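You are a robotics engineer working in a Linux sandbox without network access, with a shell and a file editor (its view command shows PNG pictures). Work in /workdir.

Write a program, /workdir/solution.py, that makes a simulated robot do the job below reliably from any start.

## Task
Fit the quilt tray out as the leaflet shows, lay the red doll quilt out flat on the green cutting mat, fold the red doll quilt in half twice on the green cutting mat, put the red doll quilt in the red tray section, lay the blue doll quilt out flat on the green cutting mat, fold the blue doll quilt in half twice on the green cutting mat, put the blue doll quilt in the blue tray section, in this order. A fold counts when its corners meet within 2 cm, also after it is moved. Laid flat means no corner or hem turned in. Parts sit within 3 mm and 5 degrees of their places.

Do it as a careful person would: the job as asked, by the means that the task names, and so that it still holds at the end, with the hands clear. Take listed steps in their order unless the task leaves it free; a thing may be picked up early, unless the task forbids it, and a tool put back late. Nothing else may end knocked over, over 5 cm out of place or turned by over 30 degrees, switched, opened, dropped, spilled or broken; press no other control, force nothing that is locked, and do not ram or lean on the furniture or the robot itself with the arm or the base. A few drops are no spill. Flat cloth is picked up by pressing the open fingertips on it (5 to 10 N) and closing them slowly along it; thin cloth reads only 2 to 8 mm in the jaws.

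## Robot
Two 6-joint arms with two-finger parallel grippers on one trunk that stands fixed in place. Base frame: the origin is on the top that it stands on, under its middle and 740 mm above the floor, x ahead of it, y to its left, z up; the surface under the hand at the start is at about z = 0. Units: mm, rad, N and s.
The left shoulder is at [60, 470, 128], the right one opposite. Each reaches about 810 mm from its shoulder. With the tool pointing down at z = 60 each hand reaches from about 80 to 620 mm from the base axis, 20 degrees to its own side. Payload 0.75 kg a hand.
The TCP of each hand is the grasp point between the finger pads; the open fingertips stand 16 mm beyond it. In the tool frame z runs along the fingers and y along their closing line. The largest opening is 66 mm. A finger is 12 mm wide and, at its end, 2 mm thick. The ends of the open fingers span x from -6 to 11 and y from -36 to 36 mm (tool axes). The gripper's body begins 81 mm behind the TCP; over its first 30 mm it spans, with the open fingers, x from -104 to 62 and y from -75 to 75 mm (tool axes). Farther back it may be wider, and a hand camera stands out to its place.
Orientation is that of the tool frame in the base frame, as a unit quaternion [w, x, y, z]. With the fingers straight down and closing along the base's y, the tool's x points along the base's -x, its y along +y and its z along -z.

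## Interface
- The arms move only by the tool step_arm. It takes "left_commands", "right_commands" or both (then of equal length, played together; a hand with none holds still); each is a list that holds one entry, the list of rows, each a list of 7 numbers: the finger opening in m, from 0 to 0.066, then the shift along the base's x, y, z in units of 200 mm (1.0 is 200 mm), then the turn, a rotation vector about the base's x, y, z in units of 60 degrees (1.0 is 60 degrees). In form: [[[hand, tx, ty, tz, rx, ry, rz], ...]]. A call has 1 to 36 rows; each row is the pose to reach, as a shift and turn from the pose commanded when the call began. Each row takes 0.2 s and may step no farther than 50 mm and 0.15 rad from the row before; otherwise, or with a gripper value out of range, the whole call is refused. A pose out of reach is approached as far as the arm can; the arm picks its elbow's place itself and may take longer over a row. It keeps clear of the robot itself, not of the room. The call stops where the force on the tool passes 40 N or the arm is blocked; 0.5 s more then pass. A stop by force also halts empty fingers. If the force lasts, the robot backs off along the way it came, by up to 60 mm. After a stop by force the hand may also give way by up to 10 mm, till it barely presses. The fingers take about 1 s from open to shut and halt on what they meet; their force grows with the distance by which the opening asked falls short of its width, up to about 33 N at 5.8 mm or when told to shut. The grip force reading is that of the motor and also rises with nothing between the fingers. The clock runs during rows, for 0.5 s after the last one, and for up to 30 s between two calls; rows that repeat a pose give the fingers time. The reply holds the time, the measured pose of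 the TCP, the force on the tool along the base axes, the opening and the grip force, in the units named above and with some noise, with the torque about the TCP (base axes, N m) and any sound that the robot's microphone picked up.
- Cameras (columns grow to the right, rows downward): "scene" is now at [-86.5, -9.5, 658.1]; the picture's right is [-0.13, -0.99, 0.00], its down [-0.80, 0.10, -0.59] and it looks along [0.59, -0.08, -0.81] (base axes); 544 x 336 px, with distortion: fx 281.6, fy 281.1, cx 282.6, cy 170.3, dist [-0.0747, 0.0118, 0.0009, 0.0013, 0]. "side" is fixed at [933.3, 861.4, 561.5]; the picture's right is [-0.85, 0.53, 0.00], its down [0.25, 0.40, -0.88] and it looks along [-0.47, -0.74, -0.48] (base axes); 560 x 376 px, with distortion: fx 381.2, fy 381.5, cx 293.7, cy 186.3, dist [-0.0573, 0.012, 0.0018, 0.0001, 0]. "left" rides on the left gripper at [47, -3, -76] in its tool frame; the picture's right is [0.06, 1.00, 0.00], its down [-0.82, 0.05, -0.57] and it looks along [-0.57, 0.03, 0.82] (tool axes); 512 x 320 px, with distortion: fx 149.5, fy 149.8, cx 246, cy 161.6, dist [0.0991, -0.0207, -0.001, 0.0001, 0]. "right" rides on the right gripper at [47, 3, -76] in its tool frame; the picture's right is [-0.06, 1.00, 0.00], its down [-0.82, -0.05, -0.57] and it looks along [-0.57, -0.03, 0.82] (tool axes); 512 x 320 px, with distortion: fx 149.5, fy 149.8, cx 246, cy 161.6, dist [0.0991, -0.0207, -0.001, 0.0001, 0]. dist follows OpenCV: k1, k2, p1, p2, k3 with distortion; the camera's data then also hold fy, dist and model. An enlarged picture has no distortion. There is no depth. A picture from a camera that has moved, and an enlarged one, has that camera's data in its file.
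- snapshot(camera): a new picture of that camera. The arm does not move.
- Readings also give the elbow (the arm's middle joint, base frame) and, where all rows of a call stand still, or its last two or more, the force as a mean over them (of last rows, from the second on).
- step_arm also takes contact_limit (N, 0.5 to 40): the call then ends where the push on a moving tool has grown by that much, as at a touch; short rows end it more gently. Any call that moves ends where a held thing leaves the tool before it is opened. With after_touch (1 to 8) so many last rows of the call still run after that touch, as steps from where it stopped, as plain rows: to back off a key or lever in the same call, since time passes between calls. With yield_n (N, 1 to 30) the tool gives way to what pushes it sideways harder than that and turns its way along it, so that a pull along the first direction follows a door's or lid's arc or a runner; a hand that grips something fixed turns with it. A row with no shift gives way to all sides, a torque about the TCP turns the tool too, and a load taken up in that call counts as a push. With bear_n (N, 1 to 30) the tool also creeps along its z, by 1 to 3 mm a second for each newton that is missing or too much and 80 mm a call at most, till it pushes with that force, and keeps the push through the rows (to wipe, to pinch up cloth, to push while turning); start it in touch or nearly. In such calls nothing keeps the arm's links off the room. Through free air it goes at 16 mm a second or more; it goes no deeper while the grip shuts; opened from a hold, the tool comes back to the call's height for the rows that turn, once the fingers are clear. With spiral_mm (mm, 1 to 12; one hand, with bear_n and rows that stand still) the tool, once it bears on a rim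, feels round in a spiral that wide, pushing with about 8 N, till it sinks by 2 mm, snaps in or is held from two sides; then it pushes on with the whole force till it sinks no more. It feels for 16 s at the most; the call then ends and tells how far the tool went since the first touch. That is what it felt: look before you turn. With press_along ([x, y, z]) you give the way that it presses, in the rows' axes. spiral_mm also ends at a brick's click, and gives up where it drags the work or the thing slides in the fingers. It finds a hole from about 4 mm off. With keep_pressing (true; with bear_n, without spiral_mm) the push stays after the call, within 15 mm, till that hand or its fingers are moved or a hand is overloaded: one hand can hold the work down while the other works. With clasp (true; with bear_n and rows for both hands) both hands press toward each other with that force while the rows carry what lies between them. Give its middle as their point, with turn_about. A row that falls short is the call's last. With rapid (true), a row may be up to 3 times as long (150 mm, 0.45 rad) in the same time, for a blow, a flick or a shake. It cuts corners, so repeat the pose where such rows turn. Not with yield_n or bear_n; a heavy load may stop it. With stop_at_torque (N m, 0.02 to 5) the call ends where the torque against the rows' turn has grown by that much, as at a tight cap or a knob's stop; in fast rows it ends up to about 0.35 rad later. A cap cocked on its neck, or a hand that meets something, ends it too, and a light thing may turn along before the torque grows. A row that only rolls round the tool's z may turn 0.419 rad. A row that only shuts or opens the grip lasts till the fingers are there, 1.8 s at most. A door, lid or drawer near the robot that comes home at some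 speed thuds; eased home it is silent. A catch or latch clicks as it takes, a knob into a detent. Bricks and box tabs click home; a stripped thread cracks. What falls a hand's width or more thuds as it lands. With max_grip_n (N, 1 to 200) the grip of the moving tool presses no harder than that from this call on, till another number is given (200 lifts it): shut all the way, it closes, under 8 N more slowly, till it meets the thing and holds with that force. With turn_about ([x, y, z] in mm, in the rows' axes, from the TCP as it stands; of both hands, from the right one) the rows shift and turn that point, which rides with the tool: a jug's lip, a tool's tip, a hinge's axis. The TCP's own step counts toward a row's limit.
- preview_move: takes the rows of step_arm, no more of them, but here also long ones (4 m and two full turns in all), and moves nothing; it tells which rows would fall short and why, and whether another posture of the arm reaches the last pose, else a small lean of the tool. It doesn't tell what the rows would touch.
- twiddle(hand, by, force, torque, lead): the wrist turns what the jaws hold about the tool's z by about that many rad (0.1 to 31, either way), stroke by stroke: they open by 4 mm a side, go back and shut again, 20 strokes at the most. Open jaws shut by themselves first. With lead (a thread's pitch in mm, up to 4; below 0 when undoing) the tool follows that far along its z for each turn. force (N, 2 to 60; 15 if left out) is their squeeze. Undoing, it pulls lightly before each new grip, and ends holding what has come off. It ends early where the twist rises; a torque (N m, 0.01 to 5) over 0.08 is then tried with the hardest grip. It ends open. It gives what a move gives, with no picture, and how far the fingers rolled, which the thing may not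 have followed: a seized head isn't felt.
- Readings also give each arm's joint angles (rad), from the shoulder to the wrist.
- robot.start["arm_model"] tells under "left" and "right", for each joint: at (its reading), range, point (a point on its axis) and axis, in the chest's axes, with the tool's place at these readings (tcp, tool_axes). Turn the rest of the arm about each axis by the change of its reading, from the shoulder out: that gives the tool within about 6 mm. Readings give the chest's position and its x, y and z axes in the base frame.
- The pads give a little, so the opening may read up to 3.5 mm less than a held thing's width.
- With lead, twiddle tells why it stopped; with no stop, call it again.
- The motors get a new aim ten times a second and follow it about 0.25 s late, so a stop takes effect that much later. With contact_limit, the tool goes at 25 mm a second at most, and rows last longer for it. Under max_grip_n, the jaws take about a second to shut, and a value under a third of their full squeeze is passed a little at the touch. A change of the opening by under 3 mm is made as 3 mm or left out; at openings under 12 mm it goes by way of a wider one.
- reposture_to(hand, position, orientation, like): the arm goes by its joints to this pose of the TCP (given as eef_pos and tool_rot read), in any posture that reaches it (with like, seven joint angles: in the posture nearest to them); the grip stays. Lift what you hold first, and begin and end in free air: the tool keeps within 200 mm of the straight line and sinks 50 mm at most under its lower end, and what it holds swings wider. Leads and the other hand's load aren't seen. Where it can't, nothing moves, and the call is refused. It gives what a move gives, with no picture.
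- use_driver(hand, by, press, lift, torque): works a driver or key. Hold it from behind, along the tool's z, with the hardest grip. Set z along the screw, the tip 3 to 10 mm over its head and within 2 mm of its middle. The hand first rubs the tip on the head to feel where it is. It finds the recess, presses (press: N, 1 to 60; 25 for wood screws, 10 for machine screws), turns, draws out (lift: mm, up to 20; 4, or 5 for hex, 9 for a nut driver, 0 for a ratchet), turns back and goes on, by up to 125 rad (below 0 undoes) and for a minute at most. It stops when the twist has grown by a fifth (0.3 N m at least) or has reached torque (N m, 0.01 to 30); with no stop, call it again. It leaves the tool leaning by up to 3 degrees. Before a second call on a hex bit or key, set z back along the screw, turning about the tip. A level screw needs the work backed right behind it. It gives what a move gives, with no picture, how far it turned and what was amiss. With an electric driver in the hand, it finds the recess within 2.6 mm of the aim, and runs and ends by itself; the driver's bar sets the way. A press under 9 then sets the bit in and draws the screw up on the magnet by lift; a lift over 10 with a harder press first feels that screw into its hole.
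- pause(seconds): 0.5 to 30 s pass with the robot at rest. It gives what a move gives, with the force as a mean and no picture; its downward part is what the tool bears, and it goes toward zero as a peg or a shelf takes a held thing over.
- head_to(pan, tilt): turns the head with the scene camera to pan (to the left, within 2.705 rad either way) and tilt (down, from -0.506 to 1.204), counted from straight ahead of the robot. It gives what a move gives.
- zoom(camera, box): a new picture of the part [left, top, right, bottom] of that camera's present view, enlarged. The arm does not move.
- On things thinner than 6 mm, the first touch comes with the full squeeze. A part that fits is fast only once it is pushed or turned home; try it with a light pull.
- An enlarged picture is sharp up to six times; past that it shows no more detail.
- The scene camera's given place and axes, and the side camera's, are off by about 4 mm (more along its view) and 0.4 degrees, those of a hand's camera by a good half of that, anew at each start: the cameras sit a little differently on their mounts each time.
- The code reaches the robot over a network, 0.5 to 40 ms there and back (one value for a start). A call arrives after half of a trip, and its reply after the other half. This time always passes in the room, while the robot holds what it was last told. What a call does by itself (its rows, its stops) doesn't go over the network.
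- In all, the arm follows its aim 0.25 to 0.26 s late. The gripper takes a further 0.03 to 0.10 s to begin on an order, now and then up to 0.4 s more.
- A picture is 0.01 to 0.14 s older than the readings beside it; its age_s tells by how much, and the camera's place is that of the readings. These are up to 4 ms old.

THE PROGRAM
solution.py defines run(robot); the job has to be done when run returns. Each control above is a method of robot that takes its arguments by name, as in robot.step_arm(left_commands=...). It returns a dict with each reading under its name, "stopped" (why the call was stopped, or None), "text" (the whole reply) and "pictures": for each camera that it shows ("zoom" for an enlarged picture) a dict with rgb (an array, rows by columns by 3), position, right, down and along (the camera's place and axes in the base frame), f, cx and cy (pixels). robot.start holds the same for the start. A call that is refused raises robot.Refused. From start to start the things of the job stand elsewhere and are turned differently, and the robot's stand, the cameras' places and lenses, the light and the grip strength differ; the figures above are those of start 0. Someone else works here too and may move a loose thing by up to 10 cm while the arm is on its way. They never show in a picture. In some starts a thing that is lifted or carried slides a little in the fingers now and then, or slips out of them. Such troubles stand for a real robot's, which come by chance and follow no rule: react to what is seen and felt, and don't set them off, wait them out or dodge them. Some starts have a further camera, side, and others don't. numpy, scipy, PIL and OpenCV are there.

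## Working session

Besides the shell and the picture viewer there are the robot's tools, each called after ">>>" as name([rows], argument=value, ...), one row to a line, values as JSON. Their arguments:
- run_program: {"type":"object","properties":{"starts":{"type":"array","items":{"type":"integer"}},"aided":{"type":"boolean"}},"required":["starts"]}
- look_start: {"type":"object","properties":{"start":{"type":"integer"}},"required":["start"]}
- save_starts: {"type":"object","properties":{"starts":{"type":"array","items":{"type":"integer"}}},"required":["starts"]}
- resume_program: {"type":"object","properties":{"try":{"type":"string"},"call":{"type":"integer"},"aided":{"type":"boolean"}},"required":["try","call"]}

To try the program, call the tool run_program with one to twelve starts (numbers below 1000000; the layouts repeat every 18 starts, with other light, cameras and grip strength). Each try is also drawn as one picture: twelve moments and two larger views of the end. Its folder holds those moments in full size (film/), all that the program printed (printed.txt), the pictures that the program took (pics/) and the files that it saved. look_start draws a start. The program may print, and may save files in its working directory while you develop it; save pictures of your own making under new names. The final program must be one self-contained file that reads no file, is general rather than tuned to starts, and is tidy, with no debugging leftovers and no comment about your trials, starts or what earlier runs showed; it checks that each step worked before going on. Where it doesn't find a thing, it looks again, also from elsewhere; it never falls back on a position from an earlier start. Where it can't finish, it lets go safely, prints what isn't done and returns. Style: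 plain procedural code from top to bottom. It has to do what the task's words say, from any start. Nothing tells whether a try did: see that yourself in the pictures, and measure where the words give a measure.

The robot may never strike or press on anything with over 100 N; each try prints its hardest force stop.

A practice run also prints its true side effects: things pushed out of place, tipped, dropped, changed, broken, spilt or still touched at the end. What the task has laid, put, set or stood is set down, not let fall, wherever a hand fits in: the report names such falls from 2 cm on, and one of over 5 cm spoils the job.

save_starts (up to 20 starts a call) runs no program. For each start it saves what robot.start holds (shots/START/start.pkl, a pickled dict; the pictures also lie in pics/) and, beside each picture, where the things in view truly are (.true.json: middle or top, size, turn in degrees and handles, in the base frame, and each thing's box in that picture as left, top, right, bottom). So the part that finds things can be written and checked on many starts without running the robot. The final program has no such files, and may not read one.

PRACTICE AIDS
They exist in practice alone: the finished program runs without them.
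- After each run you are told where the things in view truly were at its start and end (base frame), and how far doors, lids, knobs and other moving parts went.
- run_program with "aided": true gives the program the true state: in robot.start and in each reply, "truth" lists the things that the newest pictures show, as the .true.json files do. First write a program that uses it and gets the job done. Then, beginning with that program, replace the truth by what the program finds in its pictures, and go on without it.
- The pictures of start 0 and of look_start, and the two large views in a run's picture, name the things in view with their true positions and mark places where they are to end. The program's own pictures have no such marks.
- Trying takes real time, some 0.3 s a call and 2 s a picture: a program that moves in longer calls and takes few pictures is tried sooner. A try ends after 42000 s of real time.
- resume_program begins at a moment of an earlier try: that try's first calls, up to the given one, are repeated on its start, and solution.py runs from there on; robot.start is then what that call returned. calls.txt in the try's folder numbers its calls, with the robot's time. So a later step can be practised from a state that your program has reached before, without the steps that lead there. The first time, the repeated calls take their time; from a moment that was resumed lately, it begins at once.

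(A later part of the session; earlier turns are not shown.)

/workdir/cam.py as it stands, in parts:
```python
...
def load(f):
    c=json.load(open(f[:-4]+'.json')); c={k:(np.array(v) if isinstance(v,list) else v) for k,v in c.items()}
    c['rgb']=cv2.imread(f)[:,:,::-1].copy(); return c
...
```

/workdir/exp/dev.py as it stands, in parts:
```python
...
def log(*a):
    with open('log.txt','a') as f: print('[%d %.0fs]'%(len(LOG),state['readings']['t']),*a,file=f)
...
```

View /workdir/tmp/m.png

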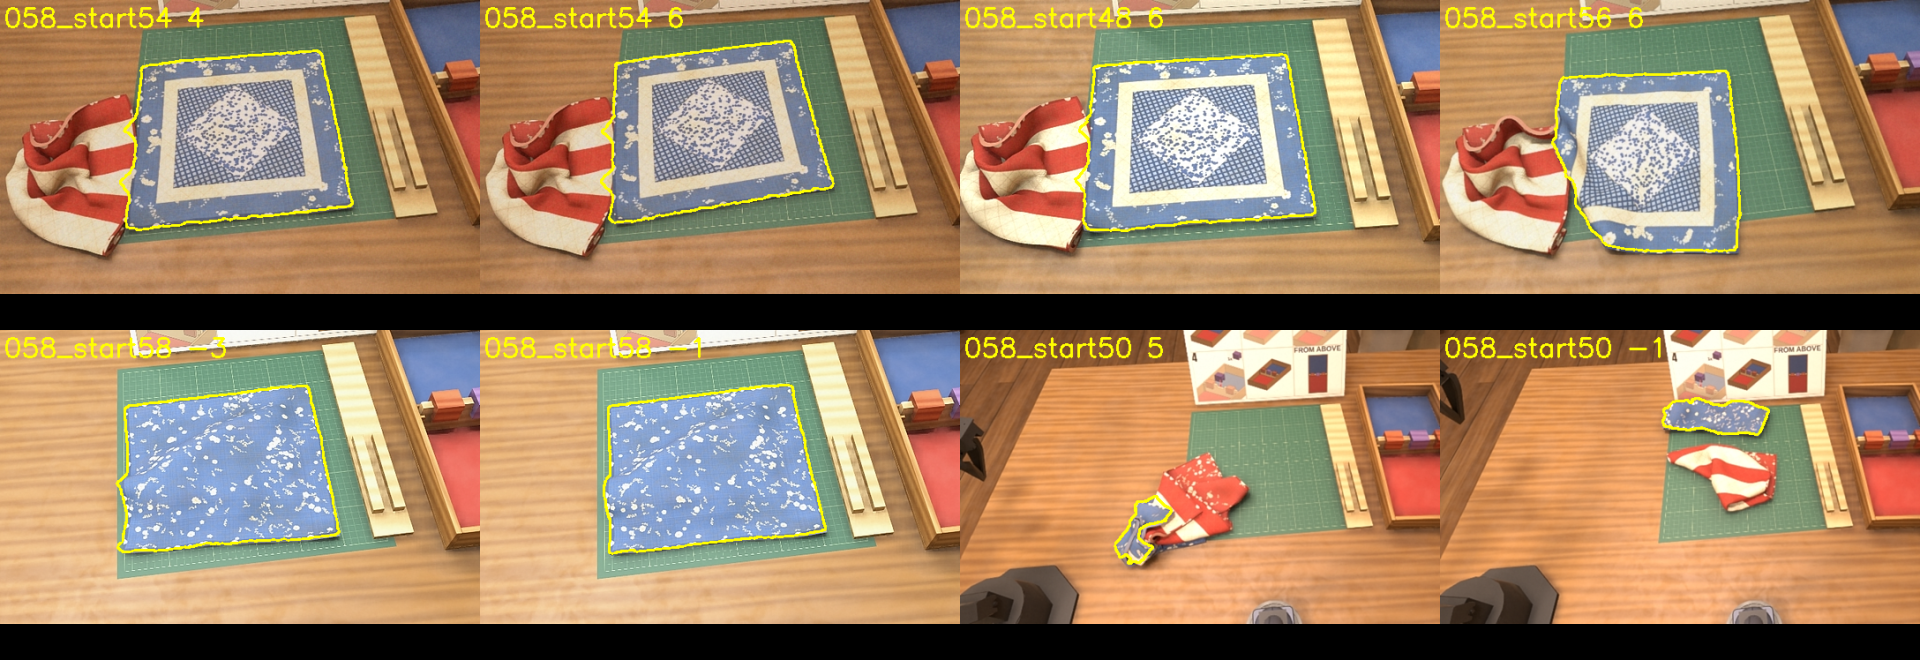

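```bash
cd /workdir && grep -E "TRUE|PINCH|>> (slide|lay_by)|stopped" runs/058_start50/log.txt | cut -c1-200 | sed -n 18,64p; echo; tail -32 runs/058_start50/log.txt | head -22 | cut -c1-220
```

```text
[195 334s] TRUE blue lay_by_corner [[237, 194, 46], [375, 138, 3], [180, 135, 5], [202, 251, 79]] open 0.34 top 79.0
[195 334s] >> lay_by_corner
[200 353s] PINCH {'left': ('(267.3 270.7 0.0 | -43.9 0.0 -0.0)', 7.6)}
[208 370s] TRUE blue lay_by_corner [[186, 181, 10], [239, 193, 40], [406, 73, 4], [306, 81, 41]] open 0.46 top 58.0
[208 370s] >> lay_by_hem
[213 382s] PINCH {'left': ('(171.7 194.7 0.0 | -36.1 13.0 -9.5)', 3.0), 'right': ('(312.7 91.8 0.0 | 126.7 -19.2 25.7)', 5.9)}
[225 407s] TRUE blue lay_by_hem [[198, 119, 8], [426, 240, 3], [449, -21, 3], [165, -38, 3]] open 0.87 top 44.0
[225 407s] >> lay_by_hem
[230 417s] PINCH {'left': ('(399.4 215.2 0.0 | -84.6 0.4 -4.6)', 5.3), 'right': ('(419.9 -0.2 0.0 | 95.4 -1.1 11.4)', 4.6)}
[242 440s] TRUE blue lay_by_hem [[483, 182, 3], [200, 144, 10], [209, -108, 3], [495, -88, 3]] open 0.93 top 41.0
[242 440s] >> lay_by_hem
[247 450s] PINCH {'left': ('(454.3 161.9 0.0 | -87.6 0.1 -2.3)', 6.3), 'right': ('(464.0 -68.4 0.0 | 92.4 -0.1 2.3)', 4.0)}
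[258 470s] TRUE blue lay_by_hem [[219, 161, 5], [502, 153, 3], [483, -123, 10], [198, -97, 9]] open 0.94 top 40.0
[258 470s] >> lay_by_hem
[263 480s] PINCH {'left': ('(471.8 133.2 0.0 | -92.9 -0.0 -0.0)', 5.9), 'right': ('(460.0 -98.9 0.0 | 87.1 0.0 0.0)', 5.9)}
[274 501s] TRUE blue lay_by_hem [[485, 164, 3], [212, 177, 15], [182, -87, 3], [466, -113, 3]] open 0.93 top 40.0
[274 501s] >> lay_by_hem
[279 511s] PINCH {'left': ('(455.2 145.4 0.0 | -93.9 -0.0 -0.0)', 5.9), 'right': ('(439.1 -88.2 0.0 | 86.1 0.0 0.0)', 4.0)}
[290 532s] TRUE blue lay_by_hem [[208, 168, 6], [486, 168, 3], [484, -110, 8], [197, -101, 8]] open 0.94 top 39.0
[290 532s] >> lay_by_hem
[295 542s] PINCH {'left': ('(456.9 147.5 0.0 | -89.5 0.0 -0.0)', 5.3), 'right': ('(459.0 -88.1 0.0 | 90.5 -0.0 0.0)', 6.3)}
[306 563s] TRUE blue lay_by_hem [[483, 174, 4], [200, 152, 11], [203, -106, 3], [487, -106, 3]] open 0.92 top 39.0
[306 563s] >> lay_by_hem
[311 572s] PINCH {'left': ('(454.8 152.7 0.0 | -89.4 0.0 -0.0)', 5.6), 'right': ('(457.3 -82.4 0.0 | 90.6 -0.0 0.0)', 5.6)}
[318 581s]   hold left {} (522.0 143.3 304.1 | -90.3 29.8 -9.9) F [-8.6, 7.0, -6.5] gap 23.4 0.1 stopped in row 1 (right hand): the force on the tool passed its limit at 40 N (the reading
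[318 581s]   hold right {} (506.8 -79.5 307.4 | 91.2 32.6 11.9) F [15.8, 16.0, 18.0] gap 24.4 0.1 stopped in row 1 (right hand): the force on the tool passed its limit at 40 N (the reading
[322 584s] TRUE blue lay_by_hem [[581, 176, 15], [527, 200, 3], [535, -65, 3], [541, -76, 3]] open 0.33 top 47.0
[322 584s] >> lay_by_hem
[326 588s]   hold left {'bear_n': 5.0, 'press_along': [0, 0, -1]} (499.0 156.1 318.1 | -91.7 28.6 -15.2) F [-7.0, 7.0, -6.6] gap 37.6 0.1 stopped in row 7 (right hand): the force on the tool passed it
[326 588s]   hold right {'bear_n': 5.0, 'press_along': [0, 0, -1]} (488.7 -81.5 336.3 | 91.1 33.0 14.0) F [8.4, 9.4, 12.4] gap 38.6 0.0 stopped in row 7 (right hand): the force on the tool passed its 
[328 590s] PINCH {'left': ('(540.7 181.5 0.0 | -104.2 -1.7 -6.7)', 0.0), 'right': ('(488.4 -25.0 0.0 | 75.8 4.5 17.8)', 0.0)}
[330 594s]   hold left {} (508.1 153.9 356.0 | -91.6 32.0 -17.5) F [-9.6, 7.5, -9.2] gap 66.0 0.0 stopped in row 1 (right hand): the force on the tool passed its limit at 40 N (the reading
[330 594s]   hold right {} (495.2 -82.2 333.3 | 91.9 33.3 14.2) F [10.2, 11.3, 14.0] gap 39.6 0.0 stopped in row 1 (right hand): the force on the tool passed its limit at 40 N (the reading
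[335 596s] TRUE blue lay_by_hem [[581, 176, 15], [527, 200, 3], [535, -65, 3], [541, -76, 3]] open 0.33 top 47.0
[335 596s] >> lay_by_hem
[339 600s]   hold left {'bear_n': 5.0, 'press_along': [0, 0, -1]} (505.6 160.5 327.2 | -92.4 28.0 -22.6) F [-2.9, 1.2, -4.9] gap 38.0 0.0 stopped in row 3 (right hand): the force on the tool passed it
[339 600s]   hold right {'bear_n': 5.0, 'press_along': [0, 0, -1]} (492.1 -79.6 323.5 | 91.9 30.4 14.9) F [11.2, 11.2, 15.2] gap 38.6 0.1 stopped in row 3 (right hand): the force on the tool passed it
[341 602s]   hold left {} (491.3 164.4 333.8 | -92.5 28.5 -22.5) F [-4.7, 4.1, -5.5] gap 0.0 25.7 stopped in row 1 (right hand): the force on the tool passed its limit at 40 N (the reading
[341 602s]   hold right {} (482.3 -77.3 312.5 | 92.5 28.6 12.7) F [9.2, 10.1, 12.6] gap 0.0 0.2 stopped in row 1 (right hand): the force on the tool passed its limit at 40 N (the reading
[341 602s] PINCH {'left': ('(570.9 164.4 0.0 | -100.4 -4.9 -27.1)', 0.0), 'right': ('(537.3 -19.6 0.0 | 79.6 5.8 31.6)', 0.0)}
[345 608s]   move left (250.0 490.0 200.0 | 0.0 0.0 0.0) err (233.1 -318.6 203.6 | -92.3 32.5 -24.8) F [-8.1, 5.5, -9.6] gap 66.0 stopped in row 2 (right hand): the force on the tool passed its limit 
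[345 608s]   move right (250.0 -490.0 200.0 | 0.0 0.0 0.0) err (232.9 416.5 136.1 | 93.3 31.7 16.0) F [9.8, 9.4, 12.4] gap 65.3 stopped in row 2 (right hand): the force on the tool passed its limit at
[348 610s] TRUE blue lay_by_hem [[581, 176, 15], [527, 200, 3], [535, -65, 3], [541, -76, 3]] open 0.33 top 47.0
[348 610s] >> lay_by_hem
[351 612s]   move left (519.8 187.9 9.0 | -103.4 -1.6 -6.7) err (-31.8 -19.6 371.5 | 10.2 32.7 -17.3) F [-7.8, 5.6, -8.8] gap 38.0 stopped in row 2 (right hand): the force on the tool passed its limit
[351 612s]   move right (469.7 -21.7 9.0 | 76.6 3.7 15.6) err (12.9 -49.4 314.8 | 16.6 25.9 0.1) F [5.0, 4.6, 7.2] gap 38.6 stopped in row 2 (right hand): the force on the tool passed its limit at 40 
[354 616s] PINCH {'left': ('(538.3 183.4 0.0 | -103.4 -1.6 -6.7)', 0.0), 'right': ('(488.2 -26.1 0.0 | 76.6 3.7 15.6)', 0.0)}

[531 805s]   move right (468.3 -20.2 35.0 | 76.3 3.8 15.6) err (52.8 -496.8 390.6 | -72.5 26.0 -20.7) F [3.2, -0.2, 1.6] gap 38.0 out of reach
[531 805s] >> quilt_has_moved
[532 805s]   pic 140 scene
[532 805s] << quilt_has_moved False
[533 806s]   move left (519.1 187.6 9.0 | -103.7 -1.6 -6.7) err (-222.8 241.2 282.2 | 84.3 3.3 6.2) F [0.2, 1.0, 3.1] gap 38.0 out of reach
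[533 806s]   move right (468.3 -20.2 9.0 | 76.3 3.8 15.6) err (47.1 -494.1 425.2 | -72.2 27.2 -20.6) F [3.3, -0.8, 8.6] gap 38.0 out of reach
[534 807s]   hold left {'bear_n': 5.0, 'press_along': [0, 0, -1]} (297.0 428.2 286.1 | -19.7 1.3 -0.5) F [1.6, 0.0, 3.6] gap 38.0 0.0 out of reach
[534 807s]   hold right {'bear_n': 5.0, 'press_along': [0, 0, -1]} (517.4 -514.4 431.3 | 4.0 30.7 -5.0) F [-2.3, 0.1, -2.1] gap 38.0 0.1 out of reach
[536 809s]   hold left {} (306.7 425.2 282.5 | -19.9 0.9 -0.3) F [-3.2, 0.2, -3.3] gap 0.0 24.2 
[536 809s]   hold right {} (528.2 -515.6 419.9 | 4.2 29.6 -4.7) F [2.2, 0.3, -1.6] gap 0.0 22.3 
[536 809s] PINCH {'left': ('(537.5 183.1 0.0 | -103.7 -1.6 -6.7)', 0.0), 'right': ('(486.8 -24.7 0.0 | 76.3 3.8 15.6)', 0.0)}
[537 810s]   move left (306.7 425.2 352.5 | -19.9 0.9 -0.3) err (1.8 -0.1 -1.5 | 0.2 0.1 -0.0) F [-4.3, 0.0, -6.3] gap 0.0 
[537 810s]   move right (528.2 -515.6 489.9 | 4.2 29.6 -4.7) err (-2.4 -0.3 7.8 | -0.3 17.8 -2.3) F [1.3, -0.1, -3.6] gap 0.0 
[538 812s]   hold left {} (308.4 425.1 351.5 | -19.7 1.0 -0.4) F [-0.5, 0.7, -0.4] gap 66.0 0.1 
[538 812s]   hold right {} (525.8 -516.1 498.0 | 3.8 47.5 -7.1) F [1.4, 0.5, -3.6] gap 66.0 0.1 
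[539 814s]   move left (307.4 425.5 411.5 | -19.7 1.0 -0.4) err (1.2 -0.2 -12.9 | 0.1 0.1 -0.1) F [-4.6, 1.8, -9.2] gap 66.0 out of reach
[539 814s]   move right (481.6 -509.5 538.1 | 3.8 47.5 -7.1) err (1.2 -1.4 8.8 | 0.4 6.1 -0.3) F [-2.5, -0.5, -9.8] gap 66.0 out of reach
[540 818s]   move left (250.0 490.0 200.0 | 0.0 0.0 0.0) err (-4.8 -0.1 5.3 | -0.2 1.0 0.4) F [-0.8, -0.1, -0.7] gap 66.0 stopped in row 14 (right hand): the arm was blocked; the commanded pose is now the measure
[540 818s]   move right (250.0 -490.0 200.0 | 0.0 0.0 0.0) err (286.7 -46.1 117.8 | 2.1 9.6 -5.3) F [7.3, -0.6, 6.2] gap 66.0 stopped in row 14 (right hand): the arm was blocked; the commanded pose is now the measure
[540 818s] << lay_by_hem None
[540 818s] Traceback (most recent call last):
  File "solution.py", line 2000, in run
```

```bash
cd /workdir && for s in 49 53 55 57; do echo "== $s"; grep -E "TRUE|>> (slide|lay_by|fold_tw|quilt_at)|<< (quilt_at|corner_off|lower_c|lies|fold_tw)|FORCED|PARTS (st|fe)" runs/058_start$s/log.txt | grep -vE "TRUE red (f1|f2|cl|pa)" | cut -c1-190 | sed -n '4,200p' | awk '/>> slide/{p=1} p' | head -34; done
```

```text
== 49
[182 307s] >> slide
[190 324s] TRUE red slide [[203, -105, 3], [499, -129, 9], [517, 144, 5], [221, 160, 6]] open 1.0 top 11.0
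[190 324s] >> slide
[198 342s] TRUE red slide [[478, -132, 3], [495, 166, 8], [217, 168, 5], [203, -106, 6]] open 0.99 top 17.0
[198 342s] >> lay_by_hem
[212 371s] TRUE red lay_by_hem [[200, -130, 9], [206, 166, 4], [485, 160, 3], [474, -138, 3]] open 1.0 top 9.0
[212 371s] >> fold_twice
[225 388s] << lower_corners [[244.2, 166.9], [228.6, -131.7]]
[234 404s] << corner_offset [-0.1, 8.0]
[235 404s] << corner_offset [-3.0, -4.5]
[236 404s] TRUE red corner_offset [[227, -135, 10], [245, 155, 11], [246, 165, 4], [230, -131, 4]] open 0.52 top 17.0
[236 404s] >> slide
[244 420s] TRUE red slide [[189, 1, 9], [424, 171, 9], [431, 177, 4], [194, 1, 4]] open 0.52 top 15.0
[252 431s] << lower_corners [[204.2, 17.5], [287.1, -101.9]]
[261 443s] << corner_offset [-1.0, -1.5]
[261 443s] << fold_twice True
[262 443s] TRUE red fold_twice pack at [207.  14.] order [3 0 1 2] d [[-5, 0], [-4, -4], [-1, 1]] z [ 4. 10. 17. 24.] top 32.0 SPREAD 6
[262 443s] >> slide
[270 460s] TRUE red slide pack at [232.  20.] order [3 0 1 2] d [[-3, -4], [1, -5], [-1, 1]] z [ 4.  9. 17. 24.] top 31.0 SPREAD 6
[300 509s] << lies_in_section True
[300 509s] TRUE red stowed pack at [ 199. -457.] order [3 0 1 2] d [[-1, -9], [2, -8], [-4, 5]] z [10. 16. 23. 29.] top 38.0 SPREAD 14
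[301 509s] PARTS stowed [('oak qui', [375.0, -366.0, 25.0], -88.0, 0), ('tray di', [375.0, -367.0, 34.0], 92.0, 0), ('cedar b', [374.0, -307.0, 54.0], 2.0, 0), ('lavende', [375.0, -367.0, 54
[301 509s] >> quilt_at_tray
[303 509s] << quilt_at_tray [255.3, -325.2, 55.0]
[313 539s] >> quilt_at_tray
[316 542s] << quilt_at_tray None
[316 542s] TRUE red stowed pack at [211. -75.] order [3 0 1 2] d [[-12, -19], [-19, -43], [-24, -64]] z [2. 3. 3. 3.] top 69.0 SPREAD 68
[317 542s] PARTS fetched [('oak qui', [375.0, -366.0, 25.0], -88.0, 0), ('tray di', [375.0, -367.0, 34.0], 92.0, 0), ('cedar b', [374.0, -307.0, 54.0], 2.0, 0), ('lavende', [375.0, -367.0, 5
[319 542s] TRUE red put_away pack at [211. -75.] order [3 0 1 2] d [[-12, -19], [-19, -43], [-24, -64]] z [2. 3. 3. 3.] top 69.0 SPREAD 68
[319 542s] >> lay_by_corner
[332 576s] TRUE red lay_by_corner [[253, 229, 18], [332, 23, 3], [387, 76, 9], [241, 245, 3]] open 0.37 top 39.0
== 53
[191 338s] >> slide
[199 355s] TRUE red slide [[209, -154, 3], [504, -174, 9], [519, 101, 4], [222, 109, 3]] open 0.99 top 11.0
[199 355s] >> slide
[207 373s] TRUE red slide [[476, -183, 3], [497, 113, 9], [220, 117, 4], [204, -150, 3]] open 0.96 top 27.0
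[207 373s] >> lay_by_hem
[221 403s] TRUE red lay_by_hem [[211, -175, 12], [212, 120, 3], [491, 115, 3], [483, -182, 8]] open 1.0 top 12.0
[221 403s] >> fold_twice
[234 419s] << lower_corners [[234.1, 116.6], [225.2, -183.0]]
[243 435s] << corner_offset [-2.2, 10.7]
[244 435s] << corner_offset [-2.0, -3.5]
[245 435s] TRUE red corner_offset [[223, -183, 17], [235, 100, 12], [240, 115, 5], [225, -181, 3]] open 0.51 top 18.0
[245 435s] >> slide
[253 451s] TRUE red slide [[193, -45, 16], [421, 123, 9], [434, 127, 5], [196, -46, 3]] open 0.51 top 17.0
[261 463s] << lower_corners [[193.7, -41.6], [279.9, -158.3]]
[270 476s] << corner_offset [-1.5, 1.0]
[270 476s] << fold_twice True
[271 476s] TRUE red fold_twice pack at [197. -45.] order [3 0 1 2] d [[-5, 1], [-5, 1], [-2, -2]] z [ 3. 13. 19. 24.] top 33.0 SPREAD 5
[271 476s] >> slide
[279 493s] TRUE red slide pack at [237. -28.] order [3 0 1 2] d [[-4, -3], [-4, -3], [0, -1]] z [ 3. 13. 19. 25.] top 32.0 SPREAD 5
[303 536s] FORCED DROP 1
[307 539s] >> quilt_at_tray
[310 542s] << quilt_at_tray [298.7, -359.9, 55.0]
[317 561s] >> quilt_at_tray
[320 563s] << quilt_at_tray [258.7, -360.1, 55.0]
[327 582s] >> quilt_at_tray
[330 584s] << quilt_at_tray [260.7, -360.1, 55.0]
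[337 603s] TRUE red stowed [[226, -375, 11], [222, -172, 3], [222, -214, 23], [216, -322, 9]] open 0.33 top 65.0
[339 605s] PARTS fetched [('oak qui', [385.0, -410.0, 25.0], -90.0, 0), ('tray di', [385.0, -411.0, 34.0], 90.0, 0), ('cedar b', [385.0, -351.0, 54.0], 0.0, 0), ('lavende', [385.0, -411.0, 5
[341 605s] TRUE red put_away [[226, -375, 11], [222, -172, 3], [222, -214, 23], [216, -322, 9]] open 0.33 top 65.0
[341 605s] >> lay_by_corner
[354 631s] TRUE red lay_by_corner [[238, -148, 3], [152, -54, 3], [173, -98, 12], [217, -115, 2]] open 0.24 top 55.0
== 55
[179 305s] >> slide
[187 323s] TRUE red slide [[215, 169, 7], [200, -101, 5], [474, -131, 3], [493, 163, 9]] open 0.97 top 24.0
[187 323s] >> lay_by_hem
[201 352s] TRUE red lay_by_hem [[491, 159, 3], [476, -140, 3], [201, -127, 8], [213, 169, 3]] open 1.0 top 8.0
[201 352s] >> fold_twice
[214 369s] << lower_corners [[219.9, 171.2], [217.3, -125.5]]
[223 385s] << corner_offset [-3.5, 10.7]
[224 385s] << corner_offset [28.0, -2.5]
[224 385s] << fold_twice False
[225 385s] TRUE red fold_twice [[221, 170, 4], [214, -126, 5], [247, -132, 6], [214, 158, 8]] open 0.51 top 30.0
[225 385s] >> lay_by_hem
[239 415s] TRUE red lay_by_hem [[192, 48, 6], [203, -121, 3], [395, -6, 9], [211, 171, 3]] open 0.48 top 44.0
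[239 415s] >> lay_by_hem
[255 453s] TRUE red lay_by_hem [[240, 200, 3], [406, 18, 12], [366, 82, 14], [164, 219, 3]] open 0.48 top 36.0
[255 453s] >> lay_by_hem
[269 484s] TRUE red lay_by_hem [[361, 135, 8], [300, -151, 12], [319, -69, 3], [216, 204, 9]] open 0.6 top 20.0
[269 484s] >> lay_by_hem
[283 513s] TRUE red lay_by_hem [[213, 171, 3], [201, -123, 4], [471, -130, 9], [490, 164, 7]] open 1.0 top 10.0
[283 513s] >> fold_twice
[296 530s] << lower_corners [[209.9, 154.8], [233.8, -143.8]]
[305 546s] << corner_offset [6.7, 9.8]
[306 546s] << corner_offset [inf, inf]
[306 546s] << fold_twice False
[307 546s] TRUE red fold_twice [[219, 141, 10], [257, -146, 7], [234, -143, 3], [214, 153, 3]] open 0.52 top 26.0
[307 546s] >> lay_by_hem
[323 582s] TRUE red lay_by_hem [[161, 238, 10], [242, 8, 3], [513, 38, 3], [248, 74, 3]] open 0.56 top 34.0
[323 582s] >> lay_by_hem
== 57
[176 313s] >> slide
[184 331s] TRUE red slide [[216, -155, 6], [513, -174, 10], [526, 98, 4], [230, 112, 8]] open 1.0 top 12.0
[184 331s] >> slide
[192 349s] TRUE red slide [[486, -184, 6], [506, 114, 10], [230, 119, 4], [212, -152, 8]] open 0.99 top 19.0
[192 349s] >> lay_by_hem
[206 378s] TRUE red lay_by_hem [[225, -173, 3], [228, 125, 3], [505, 121, 3], [503, -176, 3]] open 1.0 top 6.0
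[206 378s] >> fold_twice
[219 396s] << lower_corners [[247.9, 124.5], [221.1, -174.5]]
[228 412s] << corner_offset [-1.2, 11.1]
[229 412s] << corner_offset [18.0, -2.0]
[229 412s] << fold_twice False
[230 412s] TRUE red fold_twice [[220, -175, 10], [242, 111, 8], [249, 122, 3], [220, -173, 4]] open 0.52 top 19.0
[230 412s] >> lay_by_hem
[244 442s] TRUE red lay_by_hem [[208, -178, 3], [213, 113, 14], [217, 115, 10], [200, -63, 4]] open 0.48 top 25.0
[244 442s] >> lay_by_hem
[258 471s] TRUE red lay_by_hem [[215, -175, 3], [208, 115, 8], [223, 122, 10], [209, -54, 4]] open 0.5 top 25.0
[258 471s] >> lay_by_hem
[272 500s] TRUE red lay_by_hem [[207, -175, 3], [205, 118, 5], [480, 127, 3], [481, -171, 3]] open 1.0 top 9.0
[272 500s] >> fold_twice
[285 517s] << lower_corners [[240.5, 124.2], [215.8, -170.9]]
[294 534s] << corner_offset [0.7, 9.5]
[295 534s] << corner_offset [20.5, -2.0]
[295 534s] << fold_twice False
[296 534s] TRUE red fold_twice [[218, -172, 11], [240, 109, 9], [239, 123, 4], [215, -170, 6]] open 0.52 top 19.0
[296 534s] >> lay_by_hem
[310 568s] TRUE red lay_by_hem [[220, -179, 12], [222, 110, 3], [195, 4, 9], [241, -183, 8]] open 0.45 top 36.0
[310 568s] >> lay_by_hem
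[327 601s] TRUE red lay_by_hem [[229, -144, 3], [274, 128, 3], [309, 133, 3], [287, -138, 3]] open 0.55 top 28.0
[327 601s] >> lay_by_hem
[341 636s] TRUE red lay_by_hem [[266, -186, 3], [287, 109, 4], [303, 130, 3], [326, -166, 3]] open 0.37 top 30.0
[341 636s] >> lay_by_hem
[357 671s] TRUE red lay_by_hem [[386, -129, 10], [340, 123, 4], [165, 213, 3], [359, 104, 3]] open 0.58 top 24.0
[357 671s] >> lay_by_hem
[375 708s] TRUE red lay_by_hem [[191, -191, 3], [444, -34, 8], [261, 171, 3], [253, -18, 8]] open 0.77 top 26.0
```

```bash
cd /workdir && python3 - <<'EOF'
import pickle,numpy as np
np.set_printoptions(precision=2,suppress=True,linewidth=200)
D=pickle.load(open('runs/058_start50/log.pkl','rb')); L=D['log']
for i in list(range(295,321))+[324,343,344,345,360,380,400,450,500,530,537,538,539]:
    l=L[i]; r=l['r']
    if l['name']!='step_arm': continue
    print(i+1,'%.0f'%r['t'],'R',np.array(r['right_joint angles']),r['right_eef_pos'],'F',r['right_wrist_force'],(r['stopped'] or '')[:60])
print(L[313]['r']['text'][:900]); print(L[317]['r']['text'][:900]); print(L[532]['r']['text'][:900])
s=pickle.load(open('shots/0/start.pkl','rb'))
print([j['range'] for j in s['arm_model']['right']['joints']] if 'joints' in s['arm_model']['right'] else s['arm_model']['right'])
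EOF
sed -n '/^\[311 /,/^\[320 /p' runs/058_start50/log.txt | cut -c1-200
```

```text
296 543 R [ 0.77  0.85  0.    0.72 -0.05  1.61 -0.85] [467.7, -91.5, 82.6] F [1.7, 1.4, -3.2] 
297 546 R [ 0.83  0.53  0.    0.56 -0.31  1.49 -0.85] [488.1, -88.9, 335.8] F [6.9, 7.1, 2.5] 
298 547 R [ 0.82  0.47  0.    0.65 -0.3   1.45 -0.84] [486.9, -94.6, 338.0] F [11.0, 13.4, 7.7] 
299 548 R [ 0.82  0.43  0.    0.72 -0.29  1.41 -0.85] [481.1, -96.8, 337.3] F [11.0, 16.1, 9.0] 
300 549 R [ 0.83  0.45  0.    0.68 -0.3   1.43 -0.85] [482.9, -96.3, 340.8] F [-7.8, -6.6, -7.9] 
301 550 R [ 0.76  0.6   0.    0.58 -0.32  1.36 -0.88] [539.6, -96.0, 301.5] F [-10.8, -8.2, -7.6] 
302 555 R [ 1.33  0.29  0.    1.92 -0.59  0.89  0.06] [240.8, -96.7, 39.6] F [0.7, 6.3, 2.9] 
303 556 R [ 1.32  0.29  0.    1.93 -0.59  0.9   0.06] [244.4, -102.4, 36.8] F [0.5, 0.0, 1.5] 
304 558 R [ 1.38  0.18  0.    1.89 -0.53  1.06  0.02] [222.7, -104.3, 91.9] F [0.6, 1.0, -4.9] 
305 563 R [-0.05 -0.52  0.    2.1  -0.06  1.6  -0.09] [253.8, -491.7, 217.6] F [-3.8, 1.3, -3.7] 
307 567 R [ 0.75  0.93  0.    0.7  -0.04  1.55 -0.88] [483.0, -90.2, 41.7] F [0.7, 0.3, 2.9] 
309 568 R [ 0.75  0.96  0.    0.7  -0.05  1.52 -0.88] [483.7, -88.3, 20.9] F [-1.7, -2.7, 3.1] 
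310 570 R [ 0.75  0.97  0.    0.71 -0.05  1.5  -0.88] [484.9, -87.5, 18.2] F [-5.1, -4.7, 6.4] 
311 572 R [ 0.77  0.88  0.    0.87 -0.05  1.42 -0.85] [467.8, -89.4, 19.1] F [12.0, 11.1, 2.1] 
312 574 R [ 0.78  0.87  0.    0.71 -0.05  1.62 -0.85] [465.1, -88.5, 73.6] F [2.5, 2.1, -3.7] 
313 576 R [ 0.84  0.74  0.    0.05 -0.33  1.74 -0.93] [486.0, -89.6, 365.0] F [4.4, 4.7, 6.2] 
314 577 R [ 0.84  0.73  0.    0.1  -0.33  1.72 -0.93] [488.1, -88.9, 355.6] F [2.3, 1.9, 1.9] out of reach
315 578 R [ 0.84  0.73  0.    0.12 -0.32  1.72 -0.93] [490.0, -87.6, 348.2] F [12.7, 14.9, 17.1] out of reach
316 579 R [ 0.82  0.74  0.    0.13 -0.32  1.69 -0.92] [499.3, -87.7, 343.0] F [10.5, 11.6, 14.3] out of reach
317 580 R [ 0.81  0.76  0.    0.12 -0.3   1.68 -0.93] [506.9, -88.0, 335.1] F [17.1, 19.3, 22.6] out of reach
318 581 R [ 0.81  0.78  0.    0.13 -0.3   1.7  -0.93] [507.1, -87.2, 317.8] F [15.8, 16.0, 18.0] stopped in row 1 (right hand): the force on the tool passed 
319 583 R [ 0.83  0.74  0.    0.11 -0.32  1.73 -0.93] [491.7, -91.6, 348.7] F [15.2, 15.5, 13.1] out of reach
320 584 R [ 0.83  0.74  0.    0.1  -0.31  1.73 -0.93] [491.5, -90.8, 348.9] F [17.8, 21.0, 19.0] out of reach
325 586 R [ 0.83  0.73  0.    0.1  -0.3   1.72 -0.92] [490.0, -89.1, 352.8] F [15.9, 17.6, 16.9] out of reach
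344 608 R [ 0.83  0.72  0.    0.12 -0.26  1.71 -0.94] [485.0, -82.5, 352.3] F [10.6, 9.5, 6.4] out of reach
345 608 R [ 0.83  0.73  0.    0.13 -0.25  1.72 -0.94] [483.9, -82.5, 345.7] F [9.8, 9.4, 12.4] stopped in row 2 (right hand): the force on the tool passed 
346 610 R [ 0.82  0.74  0.    0.12 -0.24  1.74 -0.94] [484.5, -80.8, 338.9] F [15.8, 17.0, 20.5] out of reach
381 651 R [-0.07  0.57  0.    0.04 -0.17  2.06 -0.22] [528.8, -531.6, 418.4] F [7.8, -0.7, 5.2] 
401 676 R [-0.09  0.68  0.    0.07 -0.14  2.21 -0.23] [529.8, -533.8, 348.3] F [8.1, -1.2, 8.3] out of reach
501 777 R [-0.07  0.63  0.    0.06 -0.13  2.19 -0.22] [522.4, -526.2, 375.4] F [1.2, 0.0, 1.1] out of reach
531 805 R [-0.06  0.5   0.    0.1  -0.12  2.05 -0.22] [517.9, -516.4, 434.6] F [3.2, -0.2, 1.6] out of reach
538 812 R [-0.05  0.44  0.    0.03 -0.12  1.87 -0.22] [520.0, -515.5, 502.5] F [1.4, 0.5, -3.6] 
539 814 R [-0.04  0.34  0.    0.02 -0.13  1.87 -0.23] [476.5, -510.9, 549.6] F [-2.5, -0.5, -9.8] out of reach
540 818 R [-0.08  0.71  0.    0.07 -0.16  2.21 -0.24] [538.0, -534.2, 331.1] F [7.3, -0.6, 6.2] stopped in row 14 (right hand): the arm was blocked; the com
t: 577.2
left_eef_pos: [487.0, 148.4, 341.1]
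left_tool_rot: [0.215, 0.69, 0.68, 0.121]
left_wrist_force: [13.1, -11.9, 9.9]
left_torque: [0.17, 0.15, 0.08]
left_finger_gap: 5.6
left_gripper_force: 3.6
left_joint angles: [0.723, 0.447, 0.0, 0.627, -0.208, 1.611, -0.922]
left_elbow: [197.0, 349.1, 373.0]
right_eef_pos: [488.1, -88.9, 355.6]
right_tool_rot: [-0.279, 0.684, -0.655, 0.158]
right_wrist_force: [2.3, 1.9, 1.9]
right_torque: [-0.02, 0.1, 0.0]
right_finger_gap: 5.6
right_gripper_force: 3.3
right_joint angles: [0.838, 0.73, 0.0, 0.099, -0.326, 1.724, -0.925]
right_elbow: [224.0, -288.1, 312.0]
right hand out of reach, approached as far as the arm can: row 2 (row 2: joint 3 at its end (1 is at the shoulder); short by 4.0 mm and 0.017 rad)
left joints allow a turn about the tool's z of: [2.094, -3.84]
right joints allow a turn about the tool's z of: [3.84, -2.094]
chest position: [0.
t: 581.2
left_eef_pos: [519.6, 141.7, 316.3]
left_tool_rot: [0.242, 0.683, 0.68, 0.112]
left_wrist_force: [-8.6, 7.0, -6.5]
left_mean force: [7.85, -6.5, 4.52]
left_torque: [-0.06, -0.18, 0.0]
left_finger_gap: 23.4
left_gripper_force: 0.1
left_joint angles: [0.679, 0.487, 0.0, 0.665, -0.168, 1.477, -0.925]
left_elbow: [210.1, 349.1, 365.0]
right_eef_pos: [507.1, -87.2, 317.8]
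right_tool_rot: [-0.25, 0.692, -0.659, 0.155]
right_wrist_force: [15.8, 16.0, 18.0]
right_mean force: [18.22, 20.5, 23.43]
right_torque: [0.12, -0.08, 0.07]
right_finger_gap: 24.4
right_gripper_force: 0.1
right_joint angles: [0.808, 0.784, 0.0, 0.126, -0.304, 1.703, -0.934]
right_elbow: [235.1, -285.9, 298.8]
left joints allow a turn about the tool's z of: [2.094, -3.84]
right joints allow a turn about the tool's z of: [3.84, -2.094]
chest position: [0.1, -0.1, 127.9]
chest axes: [[1.0, 0.0, 0.0], [0.0, 1.0, 0.0], [
t: 805.9
left_eef_pos: [299.2, 422.5, 305.3]
left_tool_rot: [0.016, 0.169, 0.985, -0.016]
left_wrist_force: [0.2, 1.0, 3.1]
left_torque: [0.04, 0.16, 0.01]
left_finger_gap: 38.0
left_gripper_force: 0.1
left_joint angles: [0.171, -0.37, 0.0, 1.686, 0.033, 1.794, -0.164]
left_elbow: [8.1, 479.0, 429.1]
right_eef_pos: [512.0, -513.8, 442.9]
right_tool_rot: [0.246, -0.042, 0.965, -0.076]
right_wrist_force: [3.3, -0.8, 8.6]
right_torque: [0.01, -0.17, 0.04]
right_finger_gap: 38.0
right_gripper_force: 0.1
right_joint angles: [-0.052, 0.506, 0.0, 0.051, -0.115, 2.07, -0.222]
right_elbow: [257.0, -479.8, 361.1]
right hand out of reach, approached as far as the arm can: row 1 (row 1: joint 3 at its end (1 is at the shoulder); short by 7.0 mm and 0.017 rad)
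left joints allow a turn about the tool's z of: [2.793, -3.142]
right joints allow a turn about the tool's z of: [3.142, -2.793]
chest positio
{'at': [0.63373, -0.1665, 0.0, 1.39155, -0.00157, 1.92964, 0.63181], 'range': [[-3.05433, 3.05433], [-1.81514, 1.22173], [0.0, 0.0], [0.03491, 3.10669], [-3.05433, 3.05433], [-1.8326, 2.19911], [-3.05433, 3.05433]], 'point': [[60.0, -470.0, -48.0], [60.0, -470.0, 0.0], [60.0, -470.0, 0.0], [67.3, -464.7, 305.8], [218.9, -353.2, 373.5], [294.7, -297.5, 407.4], [293.7, -298.5, 302.7]], 'axis': [[0.0, 0.0, 1.0], [-0.5922, 0.8058, 0.0], [0.0, 0.0, 0.0], [-0.5922, 0.8058, 0.0], [0.7581, 0.5571, 0.3389], [-0.5918, 0.8061, -0.0015], [-0.0097, -0.009, -0.9999]], 'slides': [False, False, False, False, False, False, False], 'tcp': [292.8, -299.3, 207.7], 'tool_axes': [[-1.0, -0.0005, 0.0089], [-0.0006, 1.0, -0.009], [-0.0089, -0.009, -0.9999]]}
[311 572s] PINCH {'left': ('(454.8 152.7 0.0 | -89.4 0.0 -0.0)', 5.6), 'right': ('(457.3 -82.4 0.0 | 90.6 -0.0 0.0)', 5.6)}
[312 574s]   move left (456.1 151.9 74.8 | -88.8 0.1 -0.5) err (-1.5 -1.8 -4.4 | -0.2 -0.6 0.7) F [2.1, -2.1, -4.5] gap 5.6 
[312 574s]   move right (459.7 -84.8 74.9 | 90.4 -0.1 0.1) err (-3.1 0.8 -15.7 | 0.3 -1.0 -1.0) F [2.5, 2.1, -3.7] gap 5.6 
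[313 576s]   move left (484.2 148.7 330.0 | -90.0 22.9 -2.6) err (4.0 -4.3 2.0 | -0.4 5.7 -4.7) F [-9.9, 8.2, -9.5] gap 5.6 
[313 576s]   move right (484.2 -85.7 330.0 | 90.0 22.9 2.6) err (1.8 4.9 25.8 | 0.9 13.5 12.7) F [4.4, 4.7, 6.2] gap 5.6 
[314 577s]   move left (488.3 154.3 331.0 | -90.4 28.6 -7.4) err (0.9 -3.0 -2.1 | -0.3 -0.4 0.3) F [13.1, -11.9, 9.9] gap 5.6 out of reach
[314 577s]   move right (485.9 -90.7 356.8 | 90.9 36.5 15.4) err (2.1 10.3 -10.9 | 0.2 -1.2 -1.3) F [2.3, 1.9, 1.9] gap 5.6 out of reach
[315 578s]   move left (489.1 145.3 329.5 | -90.7 28.3 -7.1) err (-0.4 -0.2 -0.4 | -0.1 1.2 -0.9) F [12.7, -11.6, 8.8] gap 5.6 out of reach
[315 578s]   move right (488.1 -74.4 345.3 | 91.1 35.3 14.1) err (1.8 -4.9 -7.0 | 0.1 -0.7 -0.7) F [12.7, 14.9, 17.1] gap 5.6 out of reach
[316 579s]   move left (539.2 143.8 295.0 | -90.0 22.9 -5.1) err (-28.1 3.0 25.8 | 0.1 7.7 -4.1) F [-4.5, 4.2, -1.9] gap 5.6 out of reach
[316 579s]   move right (539.2 -80.8 295.0 | 90.0 22.9 5.1) err (-39.9 1.3 38.2 | 0.8 12.0 8.6) F [10.5, 11.6, 14.3] gap 5.6 out of reach
[317 580s]   move left (238.2 143.8 12.0 | -90.0 22.9 -5.1) err (284.1 0.5 296.5 | -0.2 7.3 -4.8) F [-3.3, 3.1, -0.6] gap 5.6 out of reach
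[317 580s]   move right (238.2 -80.8 12.0 | 90.0 22.9 5.1) err (268.7 0.9 313.3 | 0.7 11.7 8.6) F [17.1, 19.3, 22.6] gap 5.6 out of reach
[318 581s]   hold left {} (522.0 143.3 304.1 | -90.3 29.8 -9.9) F [-8.6, 7.0, -6.5] gap 23.4 0.1 stopped in row 1 (right hand): the force on the tool passed its limit at 40 N (the reading
[318 581s]   hold right {} (506.8 -79.5 307.4 | 91.2 32.6 11.9) F [15.8, 16.0, 18.0] gap 24.4 0.1 stopped in row 1 (right hand): the force on the tool passed its limit at 40 N (the reading
[319 583s]   move left (492.4 153.2 355.3 | -90.3 29.8 -9.9) err (7.2 -1.3 -5.3 | 0.1 2.1 -1.3) F [2.1, -1.8, -3.0] gap 23.4 out of reach
[319 583s]   move right (474.7 -91.3 356.7 | 91.2 32.6 11.9) err (16.8 8.0 -17.9 | 0.1 1.7 1.4) F [15.2, 15.5, 13.1] gap 24.4 out of reach
[319 583s] << lay_by_hem None
[320 584s]   move left (250.0 490.0 200.0 | 0.0 0.0 0.0) err (249.7 -337.6 152.7 | -90.1 31.5 -15.4) F [12.3, -9.5, 8.9] gap 23.4 out of reach
```

```bash
cd /workdir; python3 - <<'EOF'
import pickle,glob,numpy as np,collections
np.set_printoptions(precision=2,suppress=True,linewidth=200)
rows=[];st=collections.Counter()
for d in sorted(glob.glob('runs/05[5-8]_start*')):
    if d.endswith('058_start50'): continue
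    try: L=pickle.load(open(d+'/log.pkl','rb'))['log']
    except: continue
    for i,l in enumerate(L):
        r=l['r']
        if l['name']!='step_arm': continue
        if r['stopped'] and 'touch' not in r['stopped'] and 'contact' not in r['stopped']: st[(d[5:8],r['stopped'].split(': ',1)[-1][:40])]+=1
        for h in('left','right'):
            j=r[h+'_joint angles']
            if h+'_commands' in l['kw']: rows.append((j[3],d[5:],i+1,h,r[h+'_eef_pos'],j[5],r['stopped']))
rows.sort(key=lambda x:x[0]); J=np.array([r[0] for r in rows])
print([(t,int((J<t).sum())) for t in(0.2,0.25,0.3,0.35,0.4,0.45,0.5)],len(J))
for r in rows[:24]: print(r)
print(st)
EOF
```

```text
[(0.2, 0), (0.25, 14), (0.3, 20), (0.35, 31), (0.4, 39), (0.45, 62), (0.5, 124)] 17539
(0.229, '056_start50', 325, 'right', [488.3, -64.2, 358.4], 1.58, None)
(0.229, '058_start52', 274, 'right', [489.9, 23.5, 390.7], 1.171, None)
(0.23, '058_start52', 388, 'right', [491.0, 22.6, 388.2], 1.175, None)
(0.234, '056_start49', 358, 'right', [489.6, 70.8, 386.9], 0.949, None)
(0.234, '056_start53', 269, 'right', [492.3, -129.2, 341.3], 1.796, None)
(0.234, '058_start49', 174, 'right', [483.0, -98.5, 350.6], 1.721, None)
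(0.237, '058_start49', 205, 'right', [464.6, -99.6, 321.3], 1.838, 'out of reach')
(0.244, '055_start35', 349, 'right', [491.8, -126.4, 345.8], 1.773, None)
(0.246, '056_start49', 370, 'right', [491.9, -64.5, 341.6], 1.59, None)
(0.246, '056_start49', 387, 'right', [432.3, -91.6, 267.1], 1.998, 'out of reach')
(0.246, '058_start49', 157, 'right', [478.8, -75.1, 341.2], 1.67, 'out of reach')
(0.246, '058_start53', 167, 'right', [489.7, -129.1, 344.7], 1.792, None)
(0.248, '056_start53', 432, 'right', [488.9, -124.3, 348.0], 1.773, None)
(0.248, '058_start52', 335, 'right', [496.0, -101.1, 329.8], 1.71, None)
(0.251, '058_start52', 185, 'right', [487.5, -109.5, 354.2], 1.721, None)
(0.262, '055_start35', 365, 'right', [493.4, -143.1, 342.4], 1.815, None)
(0.264, '056_start53', 450, 'right', [486.8, -135.8, 347.4], 1.808, None)
(0.276, '055_start35', 202, 'right', [496.5, -104.6, 322.0], 1.716, None)
(0.286, '055_start35', 55, 'right', [490.6, -133.1, 345.5], 1.777, None)
(0.291, '056_start49', 338, 'right', [492.9, -58.3, 329.6], 1.559, None)
(0.3, '056_start53', 202, 'right', [491.1, -143.7, 333.2], 1.82, None)
(0.309, '056_start49', 321, 'right', [430.0, -67.7, 259.9], 1.894, 'out of reach')
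(0.318, '055_start35', 87, 'right', [492.4, -148.1, 347.3], 1.792, None)
(0.318, '056_start50', 178, 'right', [489.1, -70.7, 348.4], 1.567, None)
Counter({('056', 'the force on the tool changed by as much'): 126, ('057', 'the force on the tool changed by as much'): 32, ('058', 'the force on the tool changed by as much'): 23, ('055', 'the held thing left the tool; the comman'): 13, ('055', 'out of reach'): 9, ('056', 'out of reach'): 9, ('056', 'the force on the tool passed its limit a'): 8, ('058', 'the held thing left the tool; the comman'): 8, ('056', 'the held thing left the tool; the comman'): 7, ('058', 'out of reach'): 6, ('055', 'the force on the tool passed its limit a'): 2, ('058', 'the force on the tool passed its limit a'): 1})
```

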